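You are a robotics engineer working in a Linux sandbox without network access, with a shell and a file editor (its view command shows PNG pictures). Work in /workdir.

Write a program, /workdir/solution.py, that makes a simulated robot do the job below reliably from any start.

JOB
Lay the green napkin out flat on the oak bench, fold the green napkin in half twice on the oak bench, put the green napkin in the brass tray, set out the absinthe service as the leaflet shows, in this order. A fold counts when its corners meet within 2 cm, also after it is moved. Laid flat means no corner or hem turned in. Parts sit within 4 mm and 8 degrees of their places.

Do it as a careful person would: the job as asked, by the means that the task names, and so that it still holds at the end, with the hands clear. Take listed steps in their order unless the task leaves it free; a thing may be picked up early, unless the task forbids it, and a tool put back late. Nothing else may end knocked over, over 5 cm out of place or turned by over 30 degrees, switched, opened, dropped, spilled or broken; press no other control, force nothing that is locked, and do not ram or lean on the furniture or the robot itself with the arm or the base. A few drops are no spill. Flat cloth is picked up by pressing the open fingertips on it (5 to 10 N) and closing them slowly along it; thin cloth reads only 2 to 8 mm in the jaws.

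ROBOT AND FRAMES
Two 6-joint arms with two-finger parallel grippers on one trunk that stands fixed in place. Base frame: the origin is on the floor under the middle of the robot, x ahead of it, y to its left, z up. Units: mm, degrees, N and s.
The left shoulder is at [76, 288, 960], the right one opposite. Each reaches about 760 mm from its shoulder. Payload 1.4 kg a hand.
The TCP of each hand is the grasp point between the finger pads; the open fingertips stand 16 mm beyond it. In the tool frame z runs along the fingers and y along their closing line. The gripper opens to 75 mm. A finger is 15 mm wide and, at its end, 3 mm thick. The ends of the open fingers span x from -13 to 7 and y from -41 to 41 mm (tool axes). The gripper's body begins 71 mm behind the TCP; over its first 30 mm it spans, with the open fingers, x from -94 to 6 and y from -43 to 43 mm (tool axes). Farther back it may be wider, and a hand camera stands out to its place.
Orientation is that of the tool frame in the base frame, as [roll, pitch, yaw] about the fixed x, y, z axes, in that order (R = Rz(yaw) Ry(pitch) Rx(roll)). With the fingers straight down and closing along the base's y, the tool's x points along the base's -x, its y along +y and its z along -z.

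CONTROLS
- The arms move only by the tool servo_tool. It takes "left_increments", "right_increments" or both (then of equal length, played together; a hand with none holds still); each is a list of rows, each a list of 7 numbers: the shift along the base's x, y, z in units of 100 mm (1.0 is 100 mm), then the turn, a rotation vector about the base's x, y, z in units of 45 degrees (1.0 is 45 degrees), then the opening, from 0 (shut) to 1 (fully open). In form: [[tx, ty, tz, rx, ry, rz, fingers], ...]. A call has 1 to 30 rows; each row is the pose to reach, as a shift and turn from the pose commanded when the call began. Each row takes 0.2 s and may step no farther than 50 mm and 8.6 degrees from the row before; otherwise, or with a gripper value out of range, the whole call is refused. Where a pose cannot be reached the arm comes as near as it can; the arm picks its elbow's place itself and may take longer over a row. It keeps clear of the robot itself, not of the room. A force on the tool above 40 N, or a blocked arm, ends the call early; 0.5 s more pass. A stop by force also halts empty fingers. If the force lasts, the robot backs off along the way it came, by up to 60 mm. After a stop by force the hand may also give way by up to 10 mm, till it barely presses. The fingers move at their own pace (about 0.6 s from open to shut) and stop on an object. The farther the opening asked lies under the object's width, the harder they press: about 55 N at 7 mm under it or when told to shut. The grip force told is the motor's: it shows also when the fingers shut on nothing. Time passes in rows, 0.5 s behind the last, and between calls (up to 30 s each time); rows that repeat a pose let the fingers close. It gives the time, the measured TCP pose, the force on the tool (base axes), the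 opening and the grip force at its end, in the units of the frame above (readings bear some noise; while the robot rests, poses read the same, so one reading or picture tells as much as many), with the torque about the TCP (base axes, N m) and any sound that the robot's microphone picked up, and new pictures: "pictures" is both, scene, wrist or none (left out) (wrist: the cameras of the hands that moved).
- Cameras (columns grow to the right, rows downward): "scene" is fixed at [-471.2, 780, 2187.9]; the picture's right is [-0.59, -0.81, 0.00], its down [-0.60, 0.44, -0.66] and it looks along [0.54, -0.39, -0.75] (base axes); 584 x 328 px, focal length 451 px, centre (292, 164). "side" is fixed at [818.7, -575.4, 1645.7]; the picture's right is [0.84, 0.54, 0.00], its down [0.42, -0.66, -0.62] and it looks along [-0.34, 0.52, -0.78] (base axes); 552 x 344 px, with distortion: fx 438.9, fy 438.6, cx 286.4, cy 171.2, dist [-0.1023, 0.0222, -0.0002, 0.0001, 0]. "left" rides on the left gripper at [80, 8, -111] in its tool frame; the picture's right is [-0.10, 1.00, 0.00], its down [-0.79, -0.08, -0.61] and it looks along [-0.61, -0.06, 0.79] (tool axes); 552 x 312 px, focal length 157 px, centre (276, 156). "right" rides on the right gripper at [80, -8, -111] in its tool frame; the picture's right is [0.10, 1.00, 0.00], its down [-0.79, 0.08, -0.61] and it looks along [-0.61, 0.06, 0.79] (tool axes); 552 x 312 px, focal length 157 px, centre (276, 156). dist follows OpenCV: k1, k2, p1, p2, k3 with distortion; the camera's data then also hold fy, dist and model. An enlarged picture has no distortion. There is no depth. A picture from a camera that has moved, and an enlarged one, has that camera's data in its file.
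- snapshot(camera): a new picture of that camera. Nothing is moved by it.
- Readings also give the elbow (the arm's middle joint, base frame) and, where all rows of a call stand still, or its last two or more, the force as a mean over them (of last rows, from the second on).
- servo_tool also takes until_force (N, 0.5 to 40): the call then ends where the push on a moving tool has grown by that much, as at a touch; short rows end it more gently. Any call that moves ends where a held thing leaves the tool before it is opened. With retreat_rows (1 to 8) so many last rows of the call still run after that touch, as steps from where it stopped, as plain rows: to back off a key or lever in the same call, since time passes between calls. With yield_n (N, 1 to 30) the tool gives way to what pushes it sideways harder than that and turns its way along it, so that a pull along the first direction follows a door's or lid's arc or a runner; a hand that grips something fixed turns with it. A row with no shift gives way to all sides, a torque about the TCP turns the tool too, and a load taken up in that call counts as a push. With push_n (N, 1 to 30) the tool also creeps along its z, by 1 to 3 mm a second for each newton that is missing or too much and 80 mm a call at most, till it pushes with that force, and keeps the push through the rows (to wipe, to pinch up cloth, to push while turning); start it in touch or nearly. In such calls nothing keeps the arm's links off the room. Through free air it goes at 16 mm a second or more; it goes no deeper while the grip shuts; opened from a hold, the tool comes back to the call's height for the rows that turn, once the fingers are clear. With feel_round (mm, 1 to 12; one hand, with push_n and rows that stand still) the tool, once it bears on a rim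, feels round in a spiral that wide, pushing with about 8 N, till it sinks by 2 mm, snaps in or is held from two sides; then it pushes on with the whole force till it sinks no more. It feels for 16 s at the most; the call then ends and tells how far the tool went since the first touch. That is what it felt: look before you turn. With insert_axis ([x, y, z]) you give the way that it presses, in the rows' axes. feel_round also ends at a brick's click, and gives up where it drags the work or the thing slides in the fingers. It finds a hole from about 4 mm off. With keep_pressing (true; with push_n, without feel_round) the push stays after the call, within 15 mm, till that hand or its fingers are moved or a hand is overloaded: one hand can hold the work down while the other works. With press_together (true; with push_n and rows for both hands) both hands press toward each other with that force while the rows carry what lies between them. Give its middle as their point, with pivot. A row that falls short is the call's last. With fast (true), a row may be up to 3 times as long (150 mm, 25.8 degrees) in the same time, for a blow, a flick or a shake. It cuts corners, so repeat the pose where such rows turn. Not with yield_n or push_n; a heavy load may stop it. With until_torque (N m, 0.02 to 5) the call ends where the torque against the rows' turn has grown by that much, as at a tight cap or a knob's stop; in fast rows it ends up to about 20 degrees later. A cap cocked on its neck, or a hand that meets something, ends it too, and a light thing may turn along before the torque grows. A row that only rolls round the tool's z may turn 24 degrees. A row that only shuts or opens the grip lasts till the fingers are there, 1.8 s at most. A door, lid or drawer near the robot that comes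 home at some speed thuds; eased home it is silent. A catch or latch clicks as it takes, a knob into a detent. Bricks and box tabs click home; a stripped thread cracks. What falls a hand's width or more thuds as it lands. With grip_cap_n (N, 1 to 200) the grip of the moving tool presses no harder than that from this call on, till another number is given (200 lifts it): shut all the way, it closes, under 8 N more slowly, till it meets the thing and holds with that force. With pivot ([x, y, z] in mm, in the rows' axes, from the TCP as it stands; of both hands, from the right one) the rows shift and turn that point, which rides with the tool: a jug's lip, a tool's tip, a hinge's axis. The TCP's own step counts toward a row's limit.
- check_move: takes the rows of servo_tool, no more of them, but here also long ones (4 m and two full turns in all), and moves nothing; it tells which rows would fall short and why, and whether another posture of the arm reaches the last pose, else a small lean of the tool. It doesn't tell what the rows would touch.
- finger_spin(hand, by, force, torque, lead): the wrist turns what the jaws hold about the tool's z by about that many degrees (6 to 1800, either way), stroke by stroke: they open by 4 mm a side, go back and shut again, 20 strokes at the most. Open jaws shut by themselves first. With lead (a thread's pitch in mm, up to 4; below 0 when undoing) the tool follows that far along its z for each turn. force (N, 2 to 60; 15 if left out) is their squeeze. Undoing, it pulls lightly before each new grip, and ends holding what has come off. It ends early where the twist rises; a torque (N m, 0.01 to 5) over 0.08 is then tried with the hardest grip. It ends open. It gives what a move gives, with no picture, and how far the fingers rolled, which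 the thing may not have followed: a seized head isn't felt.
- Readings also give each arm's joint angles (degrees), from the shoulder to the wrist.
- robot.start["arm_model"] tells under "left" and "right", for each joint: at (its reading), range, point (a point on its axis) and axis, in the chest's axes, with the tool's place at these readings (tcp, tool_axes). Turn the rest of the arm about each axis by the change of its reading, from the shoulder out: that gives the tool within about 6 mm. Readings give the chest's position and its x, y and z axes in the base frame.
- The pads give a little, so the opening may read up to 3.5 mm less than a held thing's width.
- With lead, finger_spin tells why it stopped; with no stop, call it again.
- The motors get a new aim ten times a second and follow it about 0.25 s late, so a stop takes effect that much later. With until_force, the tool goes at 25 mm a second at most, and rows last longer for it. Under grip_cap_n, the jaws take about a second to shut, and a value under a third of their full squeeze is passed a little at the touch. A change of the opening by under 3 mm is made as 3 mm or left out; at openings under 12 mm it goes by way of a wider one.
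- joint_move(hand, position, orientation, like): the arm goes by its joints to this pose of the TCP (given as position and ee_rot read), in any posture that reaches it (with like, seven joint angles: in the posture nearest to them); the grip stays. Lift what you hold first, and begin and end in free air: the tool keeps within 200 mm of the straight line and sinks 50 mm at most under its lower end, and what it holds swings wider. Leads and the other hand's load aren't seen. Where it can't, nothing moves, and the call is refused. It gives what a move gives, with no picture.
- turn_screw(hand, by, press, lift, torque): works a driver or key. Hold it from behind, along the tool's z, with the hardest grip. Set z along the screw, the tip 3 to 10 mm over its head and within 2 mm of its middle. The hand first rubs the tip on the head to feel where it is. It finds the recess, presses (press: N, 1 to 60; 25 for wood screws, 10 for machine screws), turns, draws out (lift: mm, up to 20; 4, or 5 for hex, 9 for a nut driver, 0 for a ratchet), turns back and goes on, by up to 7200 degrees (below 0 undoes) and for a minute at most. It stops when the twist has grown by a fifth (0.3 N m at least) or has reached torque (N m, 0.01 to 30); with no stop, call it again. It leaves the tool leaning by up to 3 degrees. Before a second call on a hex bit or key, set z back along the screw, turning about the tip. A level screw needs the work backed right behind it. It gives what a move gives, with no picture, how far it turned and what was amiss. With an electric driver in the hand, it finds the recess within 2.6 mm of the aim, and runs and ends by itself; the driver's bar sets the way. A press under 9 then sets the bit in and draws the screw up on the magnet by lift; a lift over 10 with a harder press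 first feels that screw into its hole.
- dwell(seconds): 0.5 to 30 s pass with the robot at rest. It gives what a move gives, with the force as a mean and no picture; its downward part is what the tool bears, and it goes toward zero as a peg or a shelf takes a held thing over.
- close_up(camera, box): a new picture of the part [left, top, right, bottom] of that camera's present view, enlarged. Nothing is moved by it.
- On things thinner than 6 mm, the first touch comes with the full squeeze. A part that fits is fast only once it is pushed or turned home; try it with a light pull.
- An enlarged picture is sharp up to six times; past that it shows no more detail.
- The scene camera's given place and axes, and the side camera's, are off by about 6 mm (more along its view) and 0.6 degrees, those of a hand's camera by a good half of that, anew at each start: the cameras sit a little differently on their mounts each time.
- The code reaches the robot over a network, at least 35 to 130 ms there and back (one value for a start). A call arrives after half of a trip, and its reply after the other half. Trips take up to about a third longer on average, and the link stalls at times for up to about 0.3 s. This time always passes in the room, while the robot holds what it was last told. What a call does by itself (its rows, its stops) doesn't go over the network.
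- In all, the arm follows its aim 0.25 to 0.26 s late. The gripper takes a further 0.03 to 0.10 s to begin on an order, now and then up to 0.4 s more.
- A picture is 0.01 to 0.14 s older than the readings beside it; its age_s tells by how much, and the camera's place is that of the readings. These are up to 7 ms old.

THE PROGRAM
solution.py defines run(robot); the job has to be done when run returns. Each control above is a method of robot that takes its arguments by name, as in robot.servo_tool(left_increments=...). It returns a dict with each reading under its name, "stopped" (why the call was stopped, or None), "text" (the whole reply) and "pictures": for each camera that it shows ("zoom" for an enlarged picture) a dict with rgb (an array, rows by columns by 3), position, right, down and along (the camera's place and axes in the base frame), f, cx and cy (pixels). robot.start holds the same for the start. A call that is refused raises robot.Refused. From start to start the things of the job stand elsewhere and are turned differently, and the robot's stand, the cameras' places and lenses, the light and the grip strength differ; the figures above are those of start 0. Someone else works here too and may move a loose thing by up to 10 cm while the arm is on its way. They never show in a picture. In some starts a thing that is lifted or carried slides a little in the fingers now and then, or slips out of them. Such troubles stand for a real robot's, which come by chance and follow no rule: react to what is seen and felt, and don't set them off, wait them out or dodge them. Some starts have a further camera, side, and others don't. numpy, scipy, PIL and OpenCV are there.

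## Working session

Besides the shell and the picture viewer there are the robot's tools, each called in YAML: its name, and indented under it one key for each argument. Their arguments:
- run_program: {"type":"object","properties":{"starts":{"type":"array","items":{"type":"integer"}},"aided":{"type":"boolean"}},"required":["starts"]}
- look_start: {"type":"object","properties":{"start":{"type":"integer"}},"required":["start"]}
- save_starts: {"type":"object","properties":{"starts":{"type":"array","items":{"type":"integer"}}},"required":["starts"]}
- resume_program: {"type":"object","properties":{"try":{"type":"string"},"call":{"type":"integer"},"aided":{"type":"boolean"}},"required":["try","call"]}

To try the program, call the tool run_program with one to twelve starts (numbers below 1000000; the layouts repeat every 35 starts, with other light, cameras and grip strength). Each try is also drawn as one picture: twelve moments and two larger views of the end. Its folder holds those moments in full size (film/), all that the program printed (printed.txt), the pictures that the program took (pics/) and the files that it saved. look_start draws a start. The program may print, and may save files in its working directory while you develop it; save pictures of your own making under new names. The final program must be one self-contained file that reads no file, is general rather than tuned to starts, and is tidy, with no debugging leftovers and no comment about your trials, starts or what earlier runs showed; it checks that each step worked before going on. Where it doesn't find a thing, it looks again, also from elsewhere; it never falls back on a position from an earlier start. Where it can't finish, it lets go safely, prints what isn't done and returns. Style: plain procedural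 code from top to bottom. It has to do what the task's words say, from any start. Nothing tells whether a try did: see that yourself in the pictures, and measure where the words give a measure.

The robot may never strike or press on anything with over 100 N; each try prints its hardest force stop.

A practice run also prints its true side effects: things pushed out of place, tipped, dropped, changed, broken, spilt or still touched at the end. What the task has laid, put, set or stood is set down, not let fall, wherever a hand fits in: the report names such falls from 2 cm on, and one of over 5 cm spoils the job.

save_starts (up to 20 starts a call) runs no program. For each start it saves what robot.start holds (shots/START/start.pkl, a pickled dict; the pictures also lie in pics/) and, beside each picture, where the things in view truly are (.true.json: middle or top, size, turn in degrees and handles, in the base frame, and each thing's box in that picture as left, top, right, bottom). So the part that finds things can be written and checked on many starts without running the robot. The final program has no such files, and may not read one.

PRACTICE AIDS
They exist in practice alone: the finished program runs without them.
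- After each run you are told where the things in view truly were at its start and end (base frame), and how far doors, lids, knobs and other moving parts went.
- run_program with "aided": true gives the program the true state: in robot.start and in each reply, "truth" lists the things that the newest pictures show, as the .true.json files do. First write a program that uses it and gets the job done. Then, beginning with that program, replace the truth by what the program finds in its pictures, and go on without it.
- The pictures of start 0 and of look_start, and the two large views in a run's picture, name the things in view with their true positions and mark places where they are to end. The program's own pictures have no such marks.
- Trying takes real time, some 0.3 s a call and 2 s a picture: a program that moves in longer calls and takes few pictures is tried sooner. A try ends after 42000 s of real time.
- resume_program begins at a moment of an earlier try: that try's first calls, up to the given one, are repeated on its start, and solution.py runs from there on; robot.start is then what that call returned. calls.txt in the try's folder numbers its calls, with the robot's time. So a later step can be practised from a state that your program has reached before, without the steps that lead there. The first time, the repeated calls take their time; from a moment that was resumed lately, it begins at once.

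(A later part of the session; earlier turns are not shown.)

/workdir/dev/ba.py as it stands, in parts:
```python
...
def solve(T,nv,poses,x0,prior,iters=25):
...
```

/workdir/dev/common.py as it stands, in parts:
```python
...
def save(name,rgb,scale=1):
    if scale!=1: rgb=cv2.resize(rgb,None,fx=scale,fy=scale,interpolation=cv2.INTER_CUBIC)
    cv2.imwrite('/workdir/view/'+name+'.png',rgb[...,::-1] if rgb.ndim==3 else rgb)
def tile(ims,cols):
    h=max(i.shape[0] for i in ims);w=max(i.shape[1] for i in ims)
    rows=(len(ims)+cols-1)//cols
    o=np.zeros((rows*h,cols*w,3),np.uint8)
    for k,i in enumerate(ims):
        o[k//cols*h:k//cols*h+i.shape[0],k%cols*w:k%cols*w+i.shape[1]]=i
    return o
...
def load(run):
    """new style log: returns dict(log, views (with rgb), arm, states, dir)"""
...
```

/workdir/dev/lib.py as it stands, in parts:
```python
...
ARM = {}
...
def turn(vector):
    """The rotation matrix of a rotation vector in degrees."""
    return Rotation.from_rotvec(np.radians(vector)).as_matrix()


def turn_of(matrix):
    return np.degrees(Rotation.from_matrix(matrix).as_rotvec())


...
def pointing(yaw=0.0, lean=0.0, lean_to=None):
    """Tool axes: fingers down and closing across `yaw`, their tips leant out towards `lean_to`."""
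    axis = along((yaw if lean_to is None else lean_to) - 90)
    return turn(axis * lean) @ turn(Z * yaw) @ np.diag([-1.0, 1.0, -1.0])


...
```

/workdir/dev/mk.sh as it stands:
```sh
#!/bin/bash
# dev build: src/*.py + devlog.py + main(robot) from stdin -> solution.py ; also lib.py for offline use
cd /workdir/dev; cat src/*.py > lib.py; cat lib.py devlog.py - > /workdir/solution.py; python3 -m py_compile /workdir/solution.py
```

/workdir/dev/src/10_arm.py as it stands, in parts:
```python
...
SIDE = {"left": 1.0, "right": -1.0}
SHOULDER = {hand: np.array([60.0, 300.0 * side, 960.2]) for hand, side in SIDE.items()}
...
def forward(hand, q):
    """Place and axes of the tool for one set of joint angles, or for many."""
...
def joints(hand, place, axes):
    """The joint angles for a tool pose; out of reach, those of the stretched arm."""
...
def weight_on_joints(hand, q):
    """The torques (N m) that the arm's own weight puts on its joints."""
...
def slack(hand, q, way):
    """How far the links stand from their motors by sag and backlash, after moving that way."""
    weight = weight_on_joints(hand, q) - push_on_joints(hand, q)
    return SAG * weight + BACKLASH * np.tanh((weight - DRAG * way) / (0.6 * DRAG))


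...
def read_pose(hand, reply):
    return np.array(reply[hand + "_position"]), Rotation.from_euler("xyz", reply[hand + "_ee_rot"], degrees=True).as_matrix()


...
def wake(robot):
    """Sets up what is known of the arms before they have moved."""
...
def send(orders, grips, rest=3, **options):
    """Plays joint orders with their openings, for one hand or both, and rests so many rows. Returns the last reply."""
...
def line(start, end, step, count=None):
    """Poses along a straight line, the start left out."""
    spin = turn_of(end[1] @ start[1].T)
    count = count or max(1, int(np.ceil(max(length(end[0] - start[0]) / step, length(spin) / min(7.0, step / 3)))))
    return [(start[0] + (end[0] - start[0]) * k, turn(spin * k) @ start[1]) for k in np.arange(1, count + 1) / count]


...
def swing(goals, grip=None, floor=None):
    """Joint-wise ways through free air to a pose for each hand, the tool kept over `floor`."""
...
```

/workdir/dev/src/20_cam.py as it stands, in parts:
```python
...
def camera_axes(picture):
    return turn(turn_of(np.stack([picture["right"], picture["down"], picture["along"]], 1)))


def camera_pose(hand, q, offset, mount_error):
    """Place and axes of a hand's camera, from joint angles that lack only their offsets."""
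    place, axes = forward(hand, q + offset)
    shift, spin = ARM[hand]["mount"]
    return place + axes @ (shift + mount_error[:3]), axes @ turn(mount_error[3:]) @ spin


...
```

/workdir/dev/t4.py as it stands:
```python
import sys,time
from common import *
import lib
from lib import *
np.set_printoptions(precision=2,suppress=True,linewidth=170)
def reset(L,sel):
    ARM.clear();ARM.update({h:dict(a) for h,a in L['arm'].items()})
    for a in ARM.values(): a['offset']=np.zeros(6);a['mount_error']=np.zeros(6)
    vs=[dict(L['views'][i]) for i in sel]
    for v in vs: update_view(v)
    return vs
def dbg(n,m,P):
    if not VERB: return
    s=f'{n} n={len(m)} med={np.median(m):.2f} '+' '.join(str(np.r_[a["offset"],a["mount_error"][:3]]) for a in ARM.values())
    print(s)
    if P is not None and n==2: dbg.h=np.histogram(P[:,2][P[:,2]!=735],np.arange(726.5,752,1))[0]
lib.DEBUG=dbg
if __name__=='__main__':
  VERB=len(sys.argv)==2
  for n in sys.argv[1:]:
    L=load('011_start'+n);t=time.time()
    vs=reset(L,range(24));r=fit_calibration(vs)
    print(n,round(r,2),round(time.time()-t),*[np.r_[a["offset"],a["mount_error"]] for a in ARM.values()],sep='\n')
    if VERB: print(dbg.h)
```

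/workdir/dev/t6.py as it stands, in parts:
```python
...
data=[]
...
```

run_program:
  starts: [39,48]
  aided: true

```text
start 39: the program ran to its end; ended at 193 s after 108 calls; force stops 0; side effects: none; picture: runs/012_start39/film.png
truly, at the start (base frame, mm): green napkin middle [499.0, 54.0, 758.0], its own corners [[436.0, 65.0, 736.0], [488.0, -54.0, 736.0], [492.0, 59.0, 806.0], [510.0, 176.0, 736.0]], 18% lying open; oak bench top [587.0, 170.0, 735.0], turned -90.0 degrees; linen tray top [387.0, 324.0, 739.0], turned -74.0 degrees; walnut serving plank middle [527.0, -312.0, 766.0], turned -90.0 degrees; reservoir glass middle [422.0, -111.0, 761.0], turned -13.0 degrees; small carafe middle [427.0, -301.0, 800.0], turned -90.0 degrees; absinthe miniature middle [431.0, -404.0, 784.0], turned 134.0 degrees; dripper bowl middle [303.0, -232.0, 756.0], turned 150.0 degrees; absinthe sugar cube middle [374.0, -320.0, 752.0], turned -172.0 degrees; carafe stopper middle [266.0, -353.0, 759.0], turned -127.0 degrees; stirrer middle [382.0, -423.0, 803.0], turned -90.0 degrees; brass tray middle [387.0, 324.0, 746.0], turned -74.0 degrees; absinthe board middle [412.0, -311.0, 753.0], turned -90.0 degrees
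truly, at the end (base frame, mm): green napkin middle [499.0, 54.0, 758.0], its own corners [[436.0, 65.0, 736.0], [488.0, -54.0, 736.0], [492.0, 59.0, 806.0], [510.0, 176.0, 736.0]], 18% lying open; oak bench top [587.0, 170.0, 735.0], turned -90.0 degrees; linen tray top [387.0, 324.0, 739.0], turned -74.0 degrees; walnut serving plank middle [527.0, -312.0, 766.0], turned -90.0 degrees; reservoir glass middle [422.0, -111.0, 761.0], turned -13.0 degrees; small carafe middle [427.0, -301.0, 800.0], turned -90.0 degrees; absinthe miniature middle [431.0, -404.0, 784.0], turned 134.0 degrees; dripper bowl middle [303.0, -232.0, 756.0], turned 150.0 degrees; absinthe sugar cube middle [374.0, -320.0, 752.0], turned -172.0 degrees; carafe stopper middle [266.0, -353.0, 759.0], turned -127.0 degrees; stirrer middle [382.0, -423.0, 803.0], turned -90.0 degrees; brass tray middle [387.0, 324.0, 746.0], turned -74.0 degrees; absinthe board middle [412.0, -311.0, 753.0], turned -90.0 degrees
 gf=32.1
  8N #44 t=87.2 right p=[257.1 -28.7 749.2] miss=[-1.9 -2.7 -1.8] r=0.5 F=[0.0, -1.6, 0.5] open=0.0 gf=32.0
== mark touch call 44 t=87.2
above #48 t=94.3 right p=[366.8  -6.8 761.2] miss=[-2.2 -0.8 -5.4] r=0.5 F=[0.7, -0.6, 1.2] open=0.0 gf=32.4
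settled #53 t=100.4 right p=[367.5  -7.1 765.5] miss=[-1.5 -1.1 -1. ] r=0.5 F=[0.2, 1.1, 1.0] open=0.0 gf=31.9
  4N #55 t=103.8 right p=[366.   -8.3 748.5] miss=[-3.  -2.3 -3. ] r=0.5 F=[2.2, 3.3, 2.3] open=0.0 gf=31.7
  8N #56 t=105.2 right p=[366.8  -8.4 748.5] miss=[-2.2 -2.4 -3. ] r=0.6 F=[-1.5, 0.2, 1.5] open=0.0 gf=32.1
== mark touch call 56 t=105.2
above #60 t=113.5 right p=[596.4 -75.5 758.2] miss=[-2.6  0.5 -9.2] r=0.8 F=[0.7, 0.0, 1.1] open=0.0 gf=32.0
settled #65 t=119.6 right p=[598.6 -75.4 763. ] miss=[-0.4  0.6 -4.5] r=1.4 F=[-0.1, -0.2, 0.9] open=0.0 gf=31.8
  4N #67 t=123.0 right p=[593.2 -78.4 747.6] miss=[-5.8 -2.4 -4.8] r=1.9 F=[2.6, 1.8, 3.6] open=0.0 gf=32.3
  8N #68 t=124.4 right p=[592.6 -78.2 747.3] miss=[-6.4 -2.2 -5.2] r=1.6 F=[2.6, 1.3, 7.9] open=0.0 gf=32.3
== mark touch call 68 t=124.4
above #73 t=136.1 left p=[256.8  76.8 764.7] miss=[-2.2  2.8 -1.3] r=0.4 F=[0.2, -0.2, 0.1] open=0.0 gf=32.2
settled #78 t=142.2 left p=[257.5  75.9 765.7] miss=[-1.5  1.9 -0.3] r=0.2 F=[0.1, -0.9, -1.6] open=0.0 gf=32.1
  4N #80 t=145.6 left p=[257.   75.4 752.6] miss=[-2.   1.4  1.6] r=0.3 F=[-2.5, 1.9, 6.9] open=0.0 gf=31.9
  8N #81 t=147.0 left p=[257.   75.4 752.5] miss=[-2.   1.4  1.5] r=0.4 F=[-2.0, 1.4, 11.1] open=0.0 gf=32.2
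== mark touch call 81 t=147.0
above #85 t=154.1 left p=[377.9  75.1 761.8] miss=[-1.1  1.1 -4.2] r=0.7 F=[0.5, 0.1, -0.2] open=0.0 gf=32.2
settled #90 t=160.2 left p=[377.1  75.3 763.7] miss=[-1.9  1.3 -2.3] r=0.9 F=[2.0, -1.8, -0.7] open=0.0 gf=32.3
  4N #92 t=163.6 left p=[376.8  75.2 751.6] miss=[-2.2  1.2  0.6] r=0.6 F=[-2.0, 2.6, 5.6] open=0.0 gf=32.0
  8N #93 t=165.0 left p=[376.6  75.1 751.6] miss=[-2.4  1.1  0.6] r=0.6 F=[-1.7, 0.8, 9.7] open=0.0 gf=32.1
== mark touch call 93 t=165.0
above #97 t=173.3 left p=[589.4 141.6 751.6] miss=[-24.6   7.6 -15.9] r=5.1 F=[-2.8, 1.2, 10.0] open=0.0 gf=31.7
settled #102 t=180.4 left p=[612.6 134.1 772.7] miss=[-1.4  0.1  5.3] r=1.2 F=[3.4, -1.5, -0.2] open=0.0 gf=32.0
  4N #104 t=184.0 left p=[600.3 137.5 750.6] miss=[-13.7   3.5  -1.8] r=2.5 F=[-0.1, -1.1, 14.0] open=0.0 gf=31.8
  8N #105 t=185.4 left p=[599.7 138.8 753. ] miss=[-14.3   4.8   0.5] r=3.0 F=[-2.5, 1.2, 15.9] open=0.0 gf=31.6
== mark touch call 105 t=185.4

start 48: the program ran to its end; ended at 184 s after 109 calls; force stops 0; side effects: none; picture: runs/012_start48/film.png
truly, at the start (base frame, mm): green napkin middle [449.0, 4.0, 758.0], its own corners [[386.0, 15.0, 736.0], [438.0, -104.0, 736.0], [442.0, 9.0, 806.0], [460.0, 126.0, 736.0]], 18% lying open; oak bench top [537.0, 120.0, 735.0], turned -90.0 degrees; linen tray top [336.0, 347.0, 739.0], turned -114.0 degrees; walnut serving plank middle [478.0, -359.0, 766.0], turned -91.0 degrees; reservoir glass middle [359.0, -404.0, 789.0], turned 163.0 degrees; small carafe middle [225.0, -403.0, 800.0], turned 10.0 degrees; absinthe miniature middle [309.0, -297.0, 784.0], turned -178.0 degrees; dripper bowl middle [241.0, -277.0, 756.0], turned -135.0 degrees; absinthe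 sugar cube middle [218.0, -488.0, 752.0], turned -35.0 degrees; carafe stopper middle [274.0, -476.0, 759.0], turned 147.0 degrees; stirrer middle [332.0, -471.0, 803.0], turned -91.0 degrees; absinthe board middle [363.0, -358.0, 753.0], turned -91.0 degrees; brass tray middle [336.0, 347.0, 746.0], turned -114.0 degrees
truly, at the end (base frame, mm): green napkin middle [449.0, 4.0, 758.0], its own corners [[386.0, 15.0, 736.0], [438.0, -104.0, 736.0], [442.0, 9.0, 806.0], [460.0, 126.0, 736.0]], 18% lying open; oak bench top [537.0, 120.0, 735.0], turned -90.0 degrees; linen tray top [336.0, 347.0, 739.0], turned -114.0 degrees; walnut serving plank middle [478.0, -359.0, 766.0], turned -91.0 degrees; reservoir glass middle [359.0, -404.0, 789.0], turned 163.0 degrees; small carafe middle [225.0, -403.0, 800.0], turned 10.0 degrees; absinthe miniature middle [309.0, -297.0, 784.0], turned -178.0 degrees; dripper bowl middle [241.0, -277.0, 756.0], turned -135.0 degrees; absinthe sugar cube middle [218.0, -488.0, 752.0], turned -35.0 degrees; carafe stopper middle [274.0, -476.0, 759.0], turned 147.0 degrees; stirrer middle [332.0, -471.0, 803.0], turned -91.0 degrees; brass tray middle [336.0, 347.0, 746.0], turned -114.0 degrees; absinthe board middle [363.0, -358.0, 753.0], turned -91.0 degrees; teal t-shirt middle [533.0, 644.0, 783.0], its own corners (two of the hem, then the upper outer ends) [[541.0, 550.0, 743.0], [513.0, 654.0, 741.0], [662.0, 564.0, 751.0], [473.0, 575.0, 740.0]], the middle of its top edge [565.0, 755.0, 743.0], 12% lying open
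 of reach, approached as far as the arm can: row 1 (row 1: the arm would meet the robot's body; short by 13.0 mm and 1.0 degrees)"]
above #49 t=89.9 right p=[311.3 -60.5 756. ] miss=[ -7.7  -4.5 -10.5] r=1.7 F=[0.3, 0.2, 0.4] open=0.0 gf=43.2
settled #54 t=95.7 right p=[311.5 -61.7 761.7] miss=[-7.5 -5.7 -4.9] r=1.6 F=[-0.8, -0.5, 0.2] open=0.0 gf=42.8
  4N #56 t=99.0 right p=[310.8 -62.1 748.8] miss=[-8.2 -6.1 -2.8] r=2.0 F=[-3.0, -1.8, 9.9] open=0.0 gf=43.3
  8N #57 t=100.4 right p=[311.6 -61.7 749.3] miss=[-7.4 -5.7 -2.3] r=1.9 F=[-1.8, -0.1, 8.7] open=0.0 gf=43.2
== mark touch call 57 t=100.4
above #61 t=108.0 right p=[ 537.5 -129.2  756.1] miss=[-11.5  -3.2 -11.4] r=2.0 F=[0.3, 0.8, 0.8] open=0.0 gf=43.5
settled #66 t=113.8 right p=[ 549.1 -126.   767.2] miss=[ 0.1  0.  -0.2] r=0.2 F=[0.4, -0.5, -1.7] open=0.0 gf=42.9
  4N #68 t=117.2 right p=[ 538.5 -129.4  745.2] miss=[-10.5  -3.4  -7.2] r=2.0 F=[-4.3, -2.2, 7.7] open=0.0 gf=43.1
  8N #69 t=118.6 right p=[ 538.3 -129.1  745.2] miss=[-10.7  -3.1  -7.3] r=1.9 F=[-1.9, -0.5, 10.4] open=0.0 gf=43.2
== mark touch call 69 t=118.6
above #74 t=130.4 left p=[205.4  29.5 762.9] miss=[-3.6  5.5 -3.1] r=0.6 F=[-0.8, -0.7, 1.0] open=0.0 gf=46.1
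settled #79 t=136.2 left p=[207.6  26.  763.9] miss=[-1.4  2.  -2.1] r=0.5 F=[-0.6, 1.3, 1.1] open=0.0 gf=46.0
  4N #81 t=139.5 left p=[207.3  26.8 751.3] miss=[-1.7  2.8  0.3] r=0.7 F=[-1.2, 2.2, 7.4] open=0.0 gf=45.9
  8N #82 t=140.9 left p=[207.3  26.8 751.3] miss=[-1.7  2.8  0.3] r=0.7 F=[-0.1, 2.4, 8.8] open=0.0 gf=45.8
== mark touch call 82 t=140.9
above #86 t=147.8 left p=[326.3  28.6 760.6] miss=[-2.7  4.6 -5.4] r=0.7 F=[0.0, 1.5, 0.6] open=0.0 gf=45.6
settled #91 t=153.6 left p=[327.7  24.5 765.4] miss=[-1.3  0.5 -0.6] r=0.1 F=[-0.9, 1.1, 0.9] open=0.0 gf=45.8
  4N #93 t=157.0 left p=[326.3  27.1 749.1] miss=[-2.7  3.1 -1.9] r=0.8 F=[-2.3, 0.3, 3.8] open=0.0 gf=46.1
  8N #94 t=158.3 left p=[326.7  25.9 749.8] miss=[-2.3  1.9 -1.2] r=0.5 F=[-2.1, 0.8, 3.9] open=0.0 gf=46.3
== mark touch call 94 t=158.3
above #98 t=166.2 left p=[562.2  88.7 762.3] miss=[-1.8  4.7 -5.1] r=0.8 F=[0.5, -0.4, 0.7] open=0.0 gf=46.8
settled #103 t=172.1 left p=[562.2  84.1 764. ] miss=[-1.8  0.1 -3.4] r=0.5 F=[-0.2, 0.9, 1.5] open=0.0 gf=46.1
  4N #105 t=175.4 left p=[560.   85.1 745.9] miss=[-4.   1.1 -6.5] r=0.9 F=[-2.9, 2.0, 4.7] open=0.0 gf=45.9
  8N #106 t=176.7 left p=[560.7  84.7 747.4] miss=[-3.3  0.7 -5. ] r=0.8 F=[1.7, -0.6, 3.7] open=0.0 gf=45.8
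== mark touch call 106 t=176.7
```

```bash
cd /workdir/dev; cat > t9.py <<'E'
from t4 import *
for n in (39,48):
  L=pickle.load(open(f'../runs/012_start{n}/log.pkl','rb'));ARM.update(L['arm'])
  for k,(name,kw,r,pics) in enumerate(L['log']):
      if 'out of reach' in r.get('text','') or r.get('stopped'): print(k,r['text'][:600])
  for h in SIDE:
    rows=[];last=joints(h,*read_pose(h,L['log'][0][2]))
    for k,(name,kw,r,pics) in enumerate(L['log']):
        if name!='servo_tool': continue
        if n==48 and h=='right' and k>38: break
        q=joints(h,*read_pose(h,r));o,push,aim=r['orders'][h]
        p,_=forward(h,q)
        if h+'_increments' in kw and aim[0][2]>760: rows.append((q-last,o-q,weight_on_joints(h,q),len(kw[h+'_increments'])))
        last=q
    S,Ld,W,N=map(np.array,zip(*rows))
    print(n,h)
    for j in range(6):
        m=abs(S[:,j])>1;A=np.c_[np.ones(m.sum()),np.sign(S[m,j]),W[m,j],W[m,j]*np.sign(S[m,j])]
        x=np.linalg.solve(A.T@A+np.diag([0,0,.01,.01]),A.T@Ld[m,j]);print('  ',j,m.sum(),x,'rms',(A@x-Ld[m,j]).std().round(2),'W',W[m,j].min().round(1),W[m,j].max().round(1))
    if h=='left':
      for j in (1,2,3):
        m=abs(S[:,j])>1;print(j,[(round(s),round(l,2)) for s,l in zip(S[m,j].tolist(),Ld[m,j].tolist())])
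E
python3 t9.py; head -c 1500 ../runs/012_start39/printed.txt
```

```text
39 left
   0 17 [0.08 0.44 0.   0.  ] rms 0.23 W 0.0 0.0
   1 25 [-1.74 -0.68  0.23  0.17] rms 0.95 W 0.8 14.7
   2 27 [ 2.29  1.69 -0.56 -0.21] rms 1.66 W 3.7 6.1
   3 26 [-0.02  0.66  0.36  0.42] rms 0.38 W -0.1 1.2
   4 12 [-0.06  0.83 -0.57 -0.07] rms 0.47 W -0.3 0.3
   5 15 [0.02 0.76 0.   0.  ] rms 0.14 W 0.0 0.0
1 [(-33, -0.71), (37, 1.0), (-21, -0.93), (37, 1.49), (-4, -2.15), (-44, -1.0), (33, 1.07), (-22, -0.73), (-9, -0.79), (31, 1.0), (-32, -0.41), (-27, 0.04), (39, 0.44), (16, 1.33), (12, 1.57), (-15, -0.75), (20, 1.36), (10, 0.75), (-11, -1.07), (33, 2.91), (10, 5.13), (-1, 3.0), (-2, -0.28), (-11, -1.07), (-69, -0.94)]
2 [(46, 0.81), (-50, -1.38), (19, 0.77), (-38, -1.51), (7, 1.24), (55, 1.12), (-46, -1.16), (27, 0.95), (-8, -1.15), (-10, -0.85), (-4, -0.86), (25, 0.79), (-2, -1.27), (10, -0.1), (-10, -0.93), (-30, -0.88), (9, 1.13), (-1, -0.39), (-10, -1.48), (-55, -4.26), (1, -5.34), (-10, 1.85), (10, -3.13), (-3, -1.54), (5, -2.33), (-1, -3.59), (90, 1.52)]
3 [(-23, -0.89), (24, 0.96), (-16, -0.8), (10, 0.81), (11, 0.13), (-41, -1.04), (38, 0.87), (-17, -0.57), (19, 0.8), (-36, -1.27), (35, 0.96), (-17, -0.83), (8, 0.48), (-15, -0.85), (-22, -0.39), (25, 0.31), (10, 0.37), (-19, -1.12), (1, 0.34), (21, 0.8), (6, 1.68), (-10, 0.28), (-3, -0.86), (-2, -0.0), (13, 0.48), (-4, -0.84)]
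39 right
   0 18 [0.01 0.17 0.   0.  ] rms 0.27 W 0.0 0.0
   1 23 [ 0.11  0.4  -0.01  0.07] rms 0.46 W 0.8 14.7
   2 25 [-3.28  3.69  0.54 -0.47] rms 1.11 W 4.1 6.1
   3 26 [0.05 0.6  0.02 0.49] rms 0.73 W -0.1 1.2
   4 11 [ 0.02  0.99 -0.42  0.54] rms 0.13 W -0.3 0.3
   5 15 [0.1 0.7 0.  0. ] rms 0.26 W 0.0 0.0
43 t: 82.1
left_position: [299.5, 329.9, 949.3]
left_ee_rot: [179.7, 0.3, 177.1]
left_force: [-0.4, 0.3, 0.3]
left_ft_torque: [0.0, 0.0, -0.05]
left_opening: 75.0
left_gripper_force: 0.0
left_joint angles: [-5.5, 2.9, 0.0, 108.6, 68.1, 90.2, -8.3]
left_elbow: [93.0, 302.8, 1224.0]
right_position: [211.5, -78.4, 759.5]
right_ee_rot: [-178.2, 0.3, -125.6]
right_force: [0.3, -0.6, 1.4]
right_ft_torque: [-0.03, 0.0, 0.04]
right_opening: 0.0
right_gripper_force: 43.1
right_joint angles: [56.4, 28.8, 0.0, 124.3, 26.7, 91.8, 2.1]
right_elbow: [140.9, -176.9, 1190.9]
right hand out of reach, approached a
44 t: 82.8
left_position: [299.5, 329.9, 949.3]
left_ee_rot: [179.7, 0.3, 177.1]
left_force: [-0.9, -0.2, 0.4]
left_ft_torque: [-0.04, 0.0, 0.01]
left_opening: 75.0
left_gripper_force: 0.1
left_joint angles: [-5.5, 2.9, 0.0, 108.6, 68.1, 90.2, -8.3]
left_elbow: [93.0, 302.8, 1224.0]
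right_position: [211.5, -78.3, 759.5]
right_ee_rot: [-178.2, 0.3, -125.6]
right_force: [0.3, -0.2, 1.1]
right_ft_torque: [0.01, -0.01, 0.02]
right_opening: 0.0
right_gripper_force: 43.1
right_joint angles: [56.4, 28.8, 0.0, 124.3, 26.6, 91.8, 2.1]
right_elbow: [140.9, -176.9, 1190.9]
right hand out of reach, approache
45 t: 83.6
left_position: [299.5, 329.9, 949.3]
left_ee_rot: [179.7, 0.3, 177.1]
left_force: [-0.3, 0.0, 0.0]
left_ft_torque: [-0.03, -0.05, -0.02]
left_opening: 75.0
left_gripper_force: 0.1
left_joint angles: [-5.5, 2.9, 0.0, 108.6, 68.1, 90.2, -8.3]
left_elbow: [93.0, 302.8, 1224.0]
right_position: [211.5, -78.3, 759.5]
right_ee_rot: [-178.2, 0.3, -125.6]
right_force: [1.1, -0.2, 1.1]
right_ft_torque: [-0.07, -0.02, 0.03]
right_opening: 0.0
right_gripper_force: 43.1
right_joint angles: [56.4, 28.8, 0.0, 124.3, 26.6, 91.8, 2.1]
right_elbow: [140.9, -176.9, 1190.9]
right hand out of reach, approa
46 t: 84.4
left_position: [299.5, 329.9, 949.3]
left_ee_rot: [179.7, 0.3, 177.1]
left_force: [-0.5, -1.1, 0.4]
left_ft_torque: [-0.03, -0.03, -0.04]
left_opening: 75.0
left_gripper_force: 0.1
left_joint angles: [-5.5, 2.9, 0.0, 108.6, 68.1, 90.2, -8.3]
left_elbow: [93.0, 302.8, 1224.0]
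right_position: [211.5, -78.3, 759.5]
right_ee_rot: [-178.2, 0.3, -125.6]
right_force: [1.4, 0.0, 1.4]
right_ft_torque: [-0.02, 0.02, 0.03]
right_opening: 0.0
right_gripper_force: 43.8
right_joint angles: [56.4, 28.8, 0.0, 124.3, 26.6, 91.8, 2.1]
right_elbow: [140.9, -176.9, 1190.9]
right hand out of reach, approac
48 left
   0 17 [0.07 0.43 0.   0.  ] rms 0.25 W 0.0 0.0
   1 23 [-0.35  0.62  0.07  0.02] rms 0.64 W 0.8 14.0
   2 24 [-2.59 -0.32  0.44  0.21] rms 0.45 W 4.0 6.1
   3 23 [ 0.18  0.5  -0.36  0.61] rms 0.24 W -0.1 1.2
   4 11 [-0.05  1.01 -0.67  0.03] rms 0.11 W -0.3 0.3
   5 15 [0.   0.87 0.   0.  ] rms 0.19 W 0.0 0.0
1 [(-32, -0.74), (37, 1.12), (-21, -1.17), (38, 0.42), (-5, -2.25), (-45, -0.78), (33, 1.4), (-22, -0.8), (-9, -0.7), (31, 1.23), (-32, -0.3), (-27, -0.18), (37, 0.65), (19, 1.05), (12, 1.47), (-15, -0.73), (16, 1.45), (10, 1.21), (-12, -0.96), (27, 1.91), (2, 1.57), (-3, 1.59), (-61, -1.16)]
2 [(45, 0.82), (-50, -1.2), (19, 0.93), (-40, 0.09), (9, 1.33), (56, 0.69), (-46, -1.68), (26, 0.66), (-8, -1.07), (-10, -1.05), (-4, -0.58), (25, 1.11), (1, 0.3), (-6, -1.33), (10, -0.51), (-1, -1.01), (-9, -1.14), (-24, -1.23), (10, -0.15), (-10, -1.33), (-48, -1.54), (20, 0.28), (-22, -0.05), (78, 1.18)]
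3 [(-22, -0.88), (24, 0.81), (-16, -0.87), (11, 0.3), (10, 0.28), (-41, -0.83), (38, 1.05), (-16, -0.63), (19, 0.9), (-36, -0.94), (35, 0.82), (-17, -1.41), (5, 0.48), (-15, -0.31), (-21, -0.11), (23, 0.98), (9, 0.76), (-20, -0.16), (21, 1.01), (1, 1.15), (-22, -0.8), (25, 0.57), (4, 0.19)]
48 right
   0 13 [-0.04  0.31  0.    0.  ] rms 0.26 W 0.0 0.0
   1 14 [-0.01 -0.17 -0.01  0.17] rms 0.24 W 0.8 11.3
   2 14 [-1.67 -0.19  0.25  0.21] rms 0.35 W 4.9 6.1
   3 14 [ 0.09  0.73 -0.14  0.1 ] rms 0.17 W -0.1 1.2
   4 12 [ 0.05  0.76 -0.77  0.23] rms 0.36 W -0.3 0.3
   5 13 [-0.05  0.84  0.    0.  ] rms 0.29 W 0.0 0.0
0.6841415465268676
[ 0.09 -0.31 -0.3  -0.94  0.88  1.85  1.42 -1.03 -2.06 -0.1   0.33 -0.  ]
[-0.12  0.46 -0.62 -0.9  -0.81  1.67  0.83 -4.3  -0.14  0.12 -0.05  0.12]
== mark cal call 36 t=47.7
above #39 t=80.0 right p=[258.7 -26.9 763.1] miss=[-0.3 -0.9 -2.9] r=0.5 F=[-0.2, 0.1, 0.3] open=0.0 gf=31.8
settled #41 t=82.4 right p=[259.2 -25.5 765.7] miss=[ 0.2  0.5 -0.3] r=0.5 F=[0.0, 0.5, -1.2] open=0.0 gf=32.3
  4N #43 t=85.8 right p=[256.6 -29.3 749.2] miss=[-2.4 -3.3 -1.8] r=0.6 F=[0.4, 0.7, -1.2] open=0.0 gf=32.1
  8N #44 t=87.2 right p=[257.1 -28.7 749.2] miss=[-1.9 -2.7 -1.8] r=0.5 F=[0.0, -1.6, 0.5] open=0.0 gf=32.0
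== mark touch call 44 t=87.2
above #48 t=94.3 right p=[366.8  -6.8 761.2] miss=[-2.2 -0.8 -5.4] r=0.5 F=[0.7, -0.6, 1.2] open=0.0 gf=32.4
settled #53 t=100.4 right p=[367.5  -7.1 765.5] miss=[-1.5 -1.1 -1. ] r=0.5 F=[0.2, 1.1, 1.0] open=0.0 gf=31.9
  4N #55 t=103.8 right p=[366.   -8.3 748.5] miss=[-3.  -2.3 -3. ] r=0.5 F=[2.2, 3.3, 2.3] open=0.0 gf=31.7
  8N #56 t=105.2 right p=[366.8  -8.4 748.5] miss=[-2.2 -2.4 -3. ] r=0.6 F=[-1.5, 0.2, 1.5] open=0.0 gf=32.1
== mark touch call 56 t=105.2
above #60 t=113.5 right p=[596.4 -75.5 758.2] miss=[-2.6  0.5 -9.2] r=0.8 F=[0.7, 0.0, 1.1] open=0.0 gf=32.0
settled #65 t=119.6 right p=[598.6 -75.4 763. ] miss=[-0.4  0.6 -4.5] r=1.4 F=[-0.1, -0.2, 0.9] open=0.0 gf=31.8
  4N #67 t=123.0 right p=[593.2 -78.4 747.6] miss=[-5.8 -2.4 -4.8] r=1.9 F=[2.6, 1.8, 3.6] open=0.0 gf=32.3
  8N #68 t=124.4 right p=[592.6 -78.2 747.3]
```

```bash
cd /workdir/dev; ./mk.sh <<'E'
def main(robot):
    wake(robot)
    swing({'right':(np.array([560,-250,930.]),pointing(0,15)),'left':(np.array([330,200,900.]),pointing(0,0))})
    q0={h:ARM[h]['order'].copy() for h in SIDE}
    for d in list(np.arange(1,9)*.3)+list(2.4-np.arange(1,19)*.3)+list(-3+np.arange(1,15)*.3)+[1.2]*2+[5,1.2,-3,1.2]:
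        send({h:[q0[h]+d*np.array([1,1,-1,1,1,1])] for h in SIDE},{h:[75] for h in SIDE},rest=3)
E
cat > t9.py <<'E'
from t4 import *
import matplotlib;matplotlib.use('Agg');import matplotlib.pyplot as plt
L=pickle.load(open(glob.glob('../runs/013_start*/log.pkl')[0],'rb'));ARM.update(L['arm'])
f,ax=plt.subplots(2,6,figsize=(15,6))
for i,h in enumerate(SIDE):
    Q=np.array([joints(h,*read_pose(h,l[2])) for l in L['log'][1:]]);O=np.array([l[2]['orders'][h][0] for l in L['log'][1:]])
    print(h,Q[0],weight_on_joints(h,Q[0]))
    for j in range(6):
        ax[i,j].plot(O[:,j]-O[0,j],Q[:,j]-O[0,j],'.-');ax[i,j].plot([-3,3],[-3,3],'k:');ax[i,j].grid()
plt.tight_layout();plt.savefig('../view/z.png',dpi=85)
E
python3 -c "import matplotlib"
```

```text
Traceback (most recent call last):
  File "<string>", line 1, in <module>
    import matplotlib
ModuleNotFoundError: No module named 'matplotlib'
```

run_program:
  starts: [39]

```text
start 39: the program ran to its end; ended at 69 s after 47 calls; force stops 0; side effects: none; picture: runs/013_start39/film.png
truly, at the start (base frame, mm): green napkin middle [499.0, 54.0, 758.0], its own corners [[436.0, 65.0, 736.0], [488.0, -54.0, 736.0], [492.0, 59.0, 806.0], [510.0, 176.0, 736.0]], 18% lying open; oak bench top [587.0, 170.0, 735.0], turned -90.0 degrees; linen tray top [387.0, 324.0, 739.0], turned -74.0 degrees; walnut serving plank middle [527.0, -312.0, 766.0], turned -90.0 degrees; reservoir glass middle [422.0, -111.0, 761.0], turned -13.0 degrees; small carafe middle [427.0, -301.0, 800.0], turned -90.0 degrees; absinthe miniature middle [431.0, -404.0, 784.0], turned 134.0 degrees; dripper bowl middle [303.0, -232.0, 756.0], turned 150.0 degrees; absinthe sugar cube middle [374.0, -320.0, 752.0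], turned -172.0 degrees; carafe stopper middle [266.0, -353.0, 759.0], turned -127.0 degrees; stirrer middle [382.0, -423.0, 803.0], turned -90.0 degrees; brass tray middle [387.0, 324.0, 746.0], turned -74.0 degrees; absinthe board middle [412.0, -311.0, 753.0], turned -90.0 degrees
truly, at the end (base frame, mm): green napkin middle [499.0, 54.0, 758.0], its own corners [[436.0, 65.0, 736.0], [488.0, -54.0, 736.0], [492.0, 59.0, 806.0], [510.0, 176.0, 736.0]], 18% lying open; oak bench top [587.0, 170.0, 735.0], turned -90.0 degrees; linen tray top [387.0, 324.0, 739.0], turned -74.0 degrees; walnut serving plank middle [527.0, -312.0, 766.0], turned -90.0 degrees; reservoir glass middle [422.0, -111.0, 761.0], turned -13.0 degrees; small carafe middle [427.0, -301.0, 800.0], turned -90.0 degrees; absinthe miniature middle [431.0, -404.0, 784.0], turned 134.0 degrees; dripper bowl middle [303.0, -232.0, 756.0], turned 150.0 degrees; absinthe sugar cube middle [374.0, -320.0, 752.0], turned -172.0 degrees; carafe stopper middle [266.0, -353.0, 759.0], turned -127.0 degrees; stirrer middle [382.0, -423.0, 803.0], turned -90.0 degrees; brass tray middle [387.0, 324.0, 746.0], turned -74.0 degrees; absinthe board middle [412.0, -311.0, 753.0], turned -90.0 degrees; small wooden bin middle [743.0, -387.0, 772.0], turned -84.0 degrees
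```

```bash
cd /workdir/dev; cat >> common.py <<'E'
def plot(series,w=260,h=260,equal=False,title=''):
    """series: list of (x,y) arrays -> rgb image with unit-ish grid"""
    im=np.full((h,w,3),255,np.uint8);xs=np.concatenate([s[0] for s in series]);ys=np.concatenate([s[1] for s in series])
    x0,x1,y0,y1=xs.min(),xs.max()+1e-9,ys.min(),ys.max()+1e-9
    f=lambda x,y:(int(25+(x-x0)/(x1-x0)*(w-32)),int(h-14-(y-y0)/(y1-y0)*(h-28)))
    for lo,hi,vert in((x0,x1,1),(y0,y1,0)):
        st=10**np.floor(np.log10((hi-lo)/3));st*=[m for m in(1,2,5,10) if (hi-lo)/st/m<=9][0]
        for g in np.arange(np.ceil(lo/st),hi/st+1e-6)*st:
            a,b=(f(g,y0),f(g,y1)) if vert else (f(x0,g),f(x1,g));cv2.line(im,a,b,(215,215,215))
            cv2.putText(im,f'{g:g}',(a[0]-6,h-2) if vert else (0,a[1]+3),0,.33,(0,0,0))
    for (x,y),c in zip(series,[(200,0,0),(0,0,200),(0,140,0),(200,120,0),(150,0,150),(0,150,150)]*9):
        p=np.array([f(a,b) for a,b in zip(x,y)],np.int32);cv2.polylines(im,[p],False,c,1,cv2.LINE_AA)
        for q in p: cv2.circle(im,tuple(q),2,c,-1)
    cv2.putText(im,title,(30,11),0,.4,(0,0,0));return im
E
cat > t9.py <<'E'
from t4 import *
L=pickle.load(open(glob.glob('../runs/013_start*/log.pkl')[0],'rb'));ARM.update(L['arm']);ims=[]
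for i,h in enumerate(SIDE):
    Q=np.array([joints(h,*read_pose(h,l[2])) for l in L['log'][1:]]);O=np.array([l[2]['orders'][h][0] for l in L['log'][1:]])
    print(h,Q[0],weight_on_joints(h,Q[0]))
    for j in range(6): ims.append(plot([(O[:,j]-O[0,j],Q[:,j]-O[0,j]),([-3,3],[-3,3])],title=f'{h} {j}'))
    print(np.array([l[2][h+'_force'] for l in L['log'][1::4]]).T)
save('z',tile(ims,6))
E
python3 t9.py
```

```text
left [ 17.53  14.88 106.27  58.4   90.25  17.63] [ 0.    7.43  5.14 -0.05 -0.    0.  ]
[[ 1.4  0.4 -1.6 -0.3  1.9  2.   2.2  1.6  0.6 -1.7 -2.1  1.7]
 [-1.   0.1  0.9  0.  -0.2 -1.7 -0.5 -0.9  0.6  1.9  1.3 -0.8]
 [ 0.1 -0.7  0.3 -0.2  0.2 -0.6  0.8 -0.5  0.4 -0.9 -0.3  0.1]]
right [ 6.25 55.9  33.23 75.34 91.52  5.44] [ 0.   13.04  5.64  0.38 -0.02  0.  ]
[[-3.4  0.7 -4.  -0.4  3.1  4.3 -0.6 -0.6  0.9 -1.  -2.5  2.9]
 [ 0.1  0.6 -0.8  0.8  0.3  0.5 -0.1 -0.4 -0.3 -1.  -1.5  1. ]
 [-1.3  1.2 -1.8 -0.1  0.   0.6 -0.8 -0.7  0.1 -0.2 -0.7  1.1]]
```

View /workdir/view/z.png

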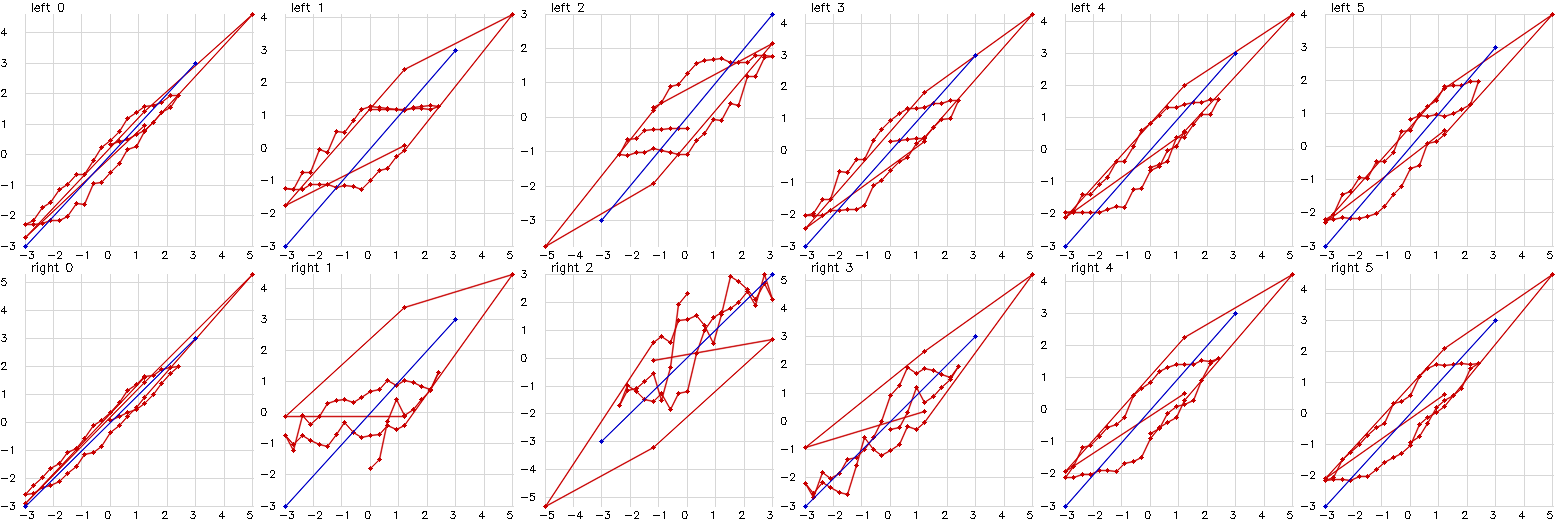

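```bash
cd /workdir/dev; cat > t9.py <<'E'
from t4 import *
L=pickle.load(open(glob.glob('../runs/013_start*/log.pkl')[0],'rb'));ARM.update(L['arm']);ims=[]
for i,h in enumerate(SIDE):
    Q=np.array([np.delete(l[2][h+'_joint angles'],2) for l in L['log'][1:]]);O=np.array([l[2]['orders'][h][0] for l in L['log'][1:]])
    P,A=forward(h,Q);R=[read_pose(h,l[2]) for l in L['log'][1:]]
    d=np.array([np.r_[p-r[0],turn_of(a@r[1].T)] for p,a,r in zip(P,A,R)]);print(d.mean(0),d.std(0))
    if h=='right':
      for j in range(6): ims.append(plot([(O[:,j]-O[0,j],Q[:,j]-O[0,j]),([-3,3],[-3,3])],title=f'{h} {j}'))
      print(Q[:10].T)
save('z',tile(ims,6))
L=load('011_start0');ARM.update(L['arm'])
for h in SIDE:
  d=[]
  for k,(name,kw,r,pics) in enumerate(L['log']):
    if name=='dwell': last=r
    if name=='snapshot' and kw['camera']==h:
        c=pics[h];A=camera_axes(c)@ARM[h]['mount'][1].T;p=c['position']-A@ARM[h]['mount'][0]
        p1,A1=read_pose(h,last);p2,A2=forward(h,np.delete(last[h+'_joint angles'],2))
        d.append(np.r_[p-p1,turn_of(A@A1.T),p-p2,turn_of(A@A2.T)])
  print(np.mean(d,0),np.std(d,0))
E
python3 t9.py
```

```text
[ 0.02  0.03  0.2   0.   -0.   -0.  ] [0.26 0.2  0.21 0.05 0.05 0.06]
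[-0.02 -0.01  0.25 -0.   -0.01  0.  ] [0.17 0.27 0.32 0.04 0.06 0.04]
[[ 6.2  6.3  6.5  6.7  6.9  7.2  7.5  7.9  8.2  8.1]
 [55.8 56.1 57.3 58.  57.7 57.8 58.2 58.4 58.8 58.5]
 [33.4 33.  30.7 29.6 30.3 30.1 29.6 29.8 29.5 29.7]
 [75.3 75.3 75.9 76.7 76.4 76.5 77.  77.1 77.5 77.4]
 [91.5 91.7 92.1 92.4 92.4 92.6 93.1 93.7 93.8 93.8]
 [ 5.5  5.6  6.   6.6  6.8  7.   7.2  7.8  8.   8. ]]
[-0.02  0.05  0.31  0.02 -0.01  0.01  0.05  0.06  0.06  0.02 -0.02  0.01] [0.19 0.16 0.16 0.05 0.04 0.03 0.16 0.19 0.23 0.06 0.06 0.04]
[-0.04 -0.07  0.35  0.   -0.04 -0.03  0.05 -0.1  -0.01  0.   -0.03 -0.03] [0.16 0.2  0.15 0.05 0.05 0.04 0.17 0.16 0.26 0.04 0.07 0.04]
```

View /workdir/view/z.png

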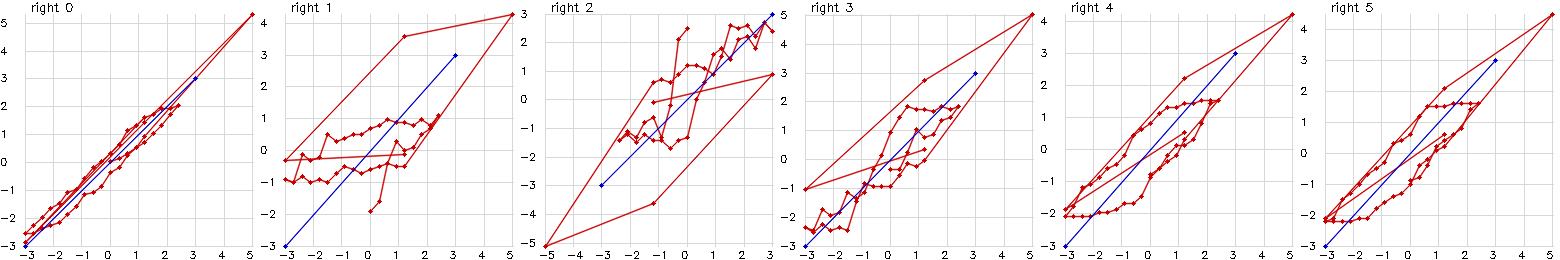

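```bash
cd /workdir/dev
cat > t9.py <<'E'
from t6 import *
def run2(d,rows,Lh,extra,sig,noise=.04):
        ARM.update(d['arm']);ne=len(sig);m=12+ne;J=np.zeros((144,2*m));r=np.zeros(144);Jn=np.zeros((144,144))
        for a in ARM.values(): a['push']=np.zeros(3)
        for k,(h,q,way,tau,p,R) in enumerate(rows):
            q=q+slack(h,q,way);x0=np.r_[ARM[h]['offset'],ARM[h]['mount_error']]
            p0,R0=camera_pose(h,q,x0[:6],x0[6:]);Jk=[]
            for e in np.eye(12)*.01:
                p1,R1=camera_pose(h,q,(x0+e)[:6],(x0+e)[6:]);Jk.append(np.r_[p1-p0,turn_of(R1@R0.T)]/.01)
            Jk=np.array(Jk).T;s=slice(6*k,6*k+6);o=m*(h=='right')
            r[s]=np.r_[p-p0,turn_of(R@R0.T)]+Jk@x0
            J[s,o:o+12]=Jk;Jn[s,s]=Jk[:,:6]*noise
            if ne: J[s,o+12:o+m]=extra(h,q,p0,R0,Jk)
        M=Lh.T@Jn;Wt=np.linalg.inv(np.eye(144)+M@M.T);Jw=Lh.T@J;rw=Lh.T@r
        H=Jw.T@Wt@Jw+np.diag(1/np.tile(np.r_[[1.]*3+[2.]*3+[3]*3+[.25]*3,sig],2)**2);g=Jw.T@Wt@rw
        return np.linalg.solve(H,g).reshape(2,-1)
tilt=lambda h,q,p,R,J:np.array([np.r_[np.cross(a,p-SHOULDER[h])*np.pi/180,a] for a in(X,Y)]).T
for n,rows,Lh,d in data[1:3]:
    x0=run2(d,rows,Lh,None,[]);x1=run2(d,rows,Lh,tilt,[1,1])
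    L=pickle.load(open(f'../runs/012_start{n}/log.pkl','rb'))
    for i,(k,(tag,arm,job)) in enumerate(list(L['states'].items())[1:]):
        h='right' if i<3 else 'left';j=int(h=='right');ARM.update(arm);q=arm[h]['motors']+slack(h,arm[h]['motors'],arm[h]['way']);o=[]
        for off,t in((arm[h]['offset'],np.zeros(3)),(x0[j,:6],np.zeros(3)),(x1[j,:6],np.r_[x1[j,12:],0])):
            p,A=forward(h,q+off);tips=SHOULDER[h]+(p+np.array([[-9,0,16],[4.6,0,16]])@A.T-SHOULDER[h])@turn(t).T;o.append(tips[:,2].min()-735)
        print(n,h,p.round(),np.array(o))
E
python3 t9.py
```

```text
39 right [258. -30. 752.] [-1.83  1.1   1.34]
39 right [368. -10. 752.] [-2.79  0.83  1.14]
39 right [594. -81. 752.] [-4.2   0.66  1.14]
39 left [254.  78. 748.] [ 1.48  1.47 -0.26]
39 left [373.  76. 745.] [ 0.5   0.63 -0.6 ]
39 left [598. 137. 744.] [1.33 1.97 1.81]
48 right [210. -77. 757.] [5.38 7.86 6.92]
48 right [313. -63. 750.] [-1.95  1.33  0.68]
48 right [ 539. -132.  746.] [-6.32 -1.37 -1.18]
48 left [208.  26. 751.] [0.21 3.   1.27]
48 left [328.  26. 750.] [-1.25  2.18  0.99]
48 left [562.  85. 748.] [-4.2   0.79  0.64]
```

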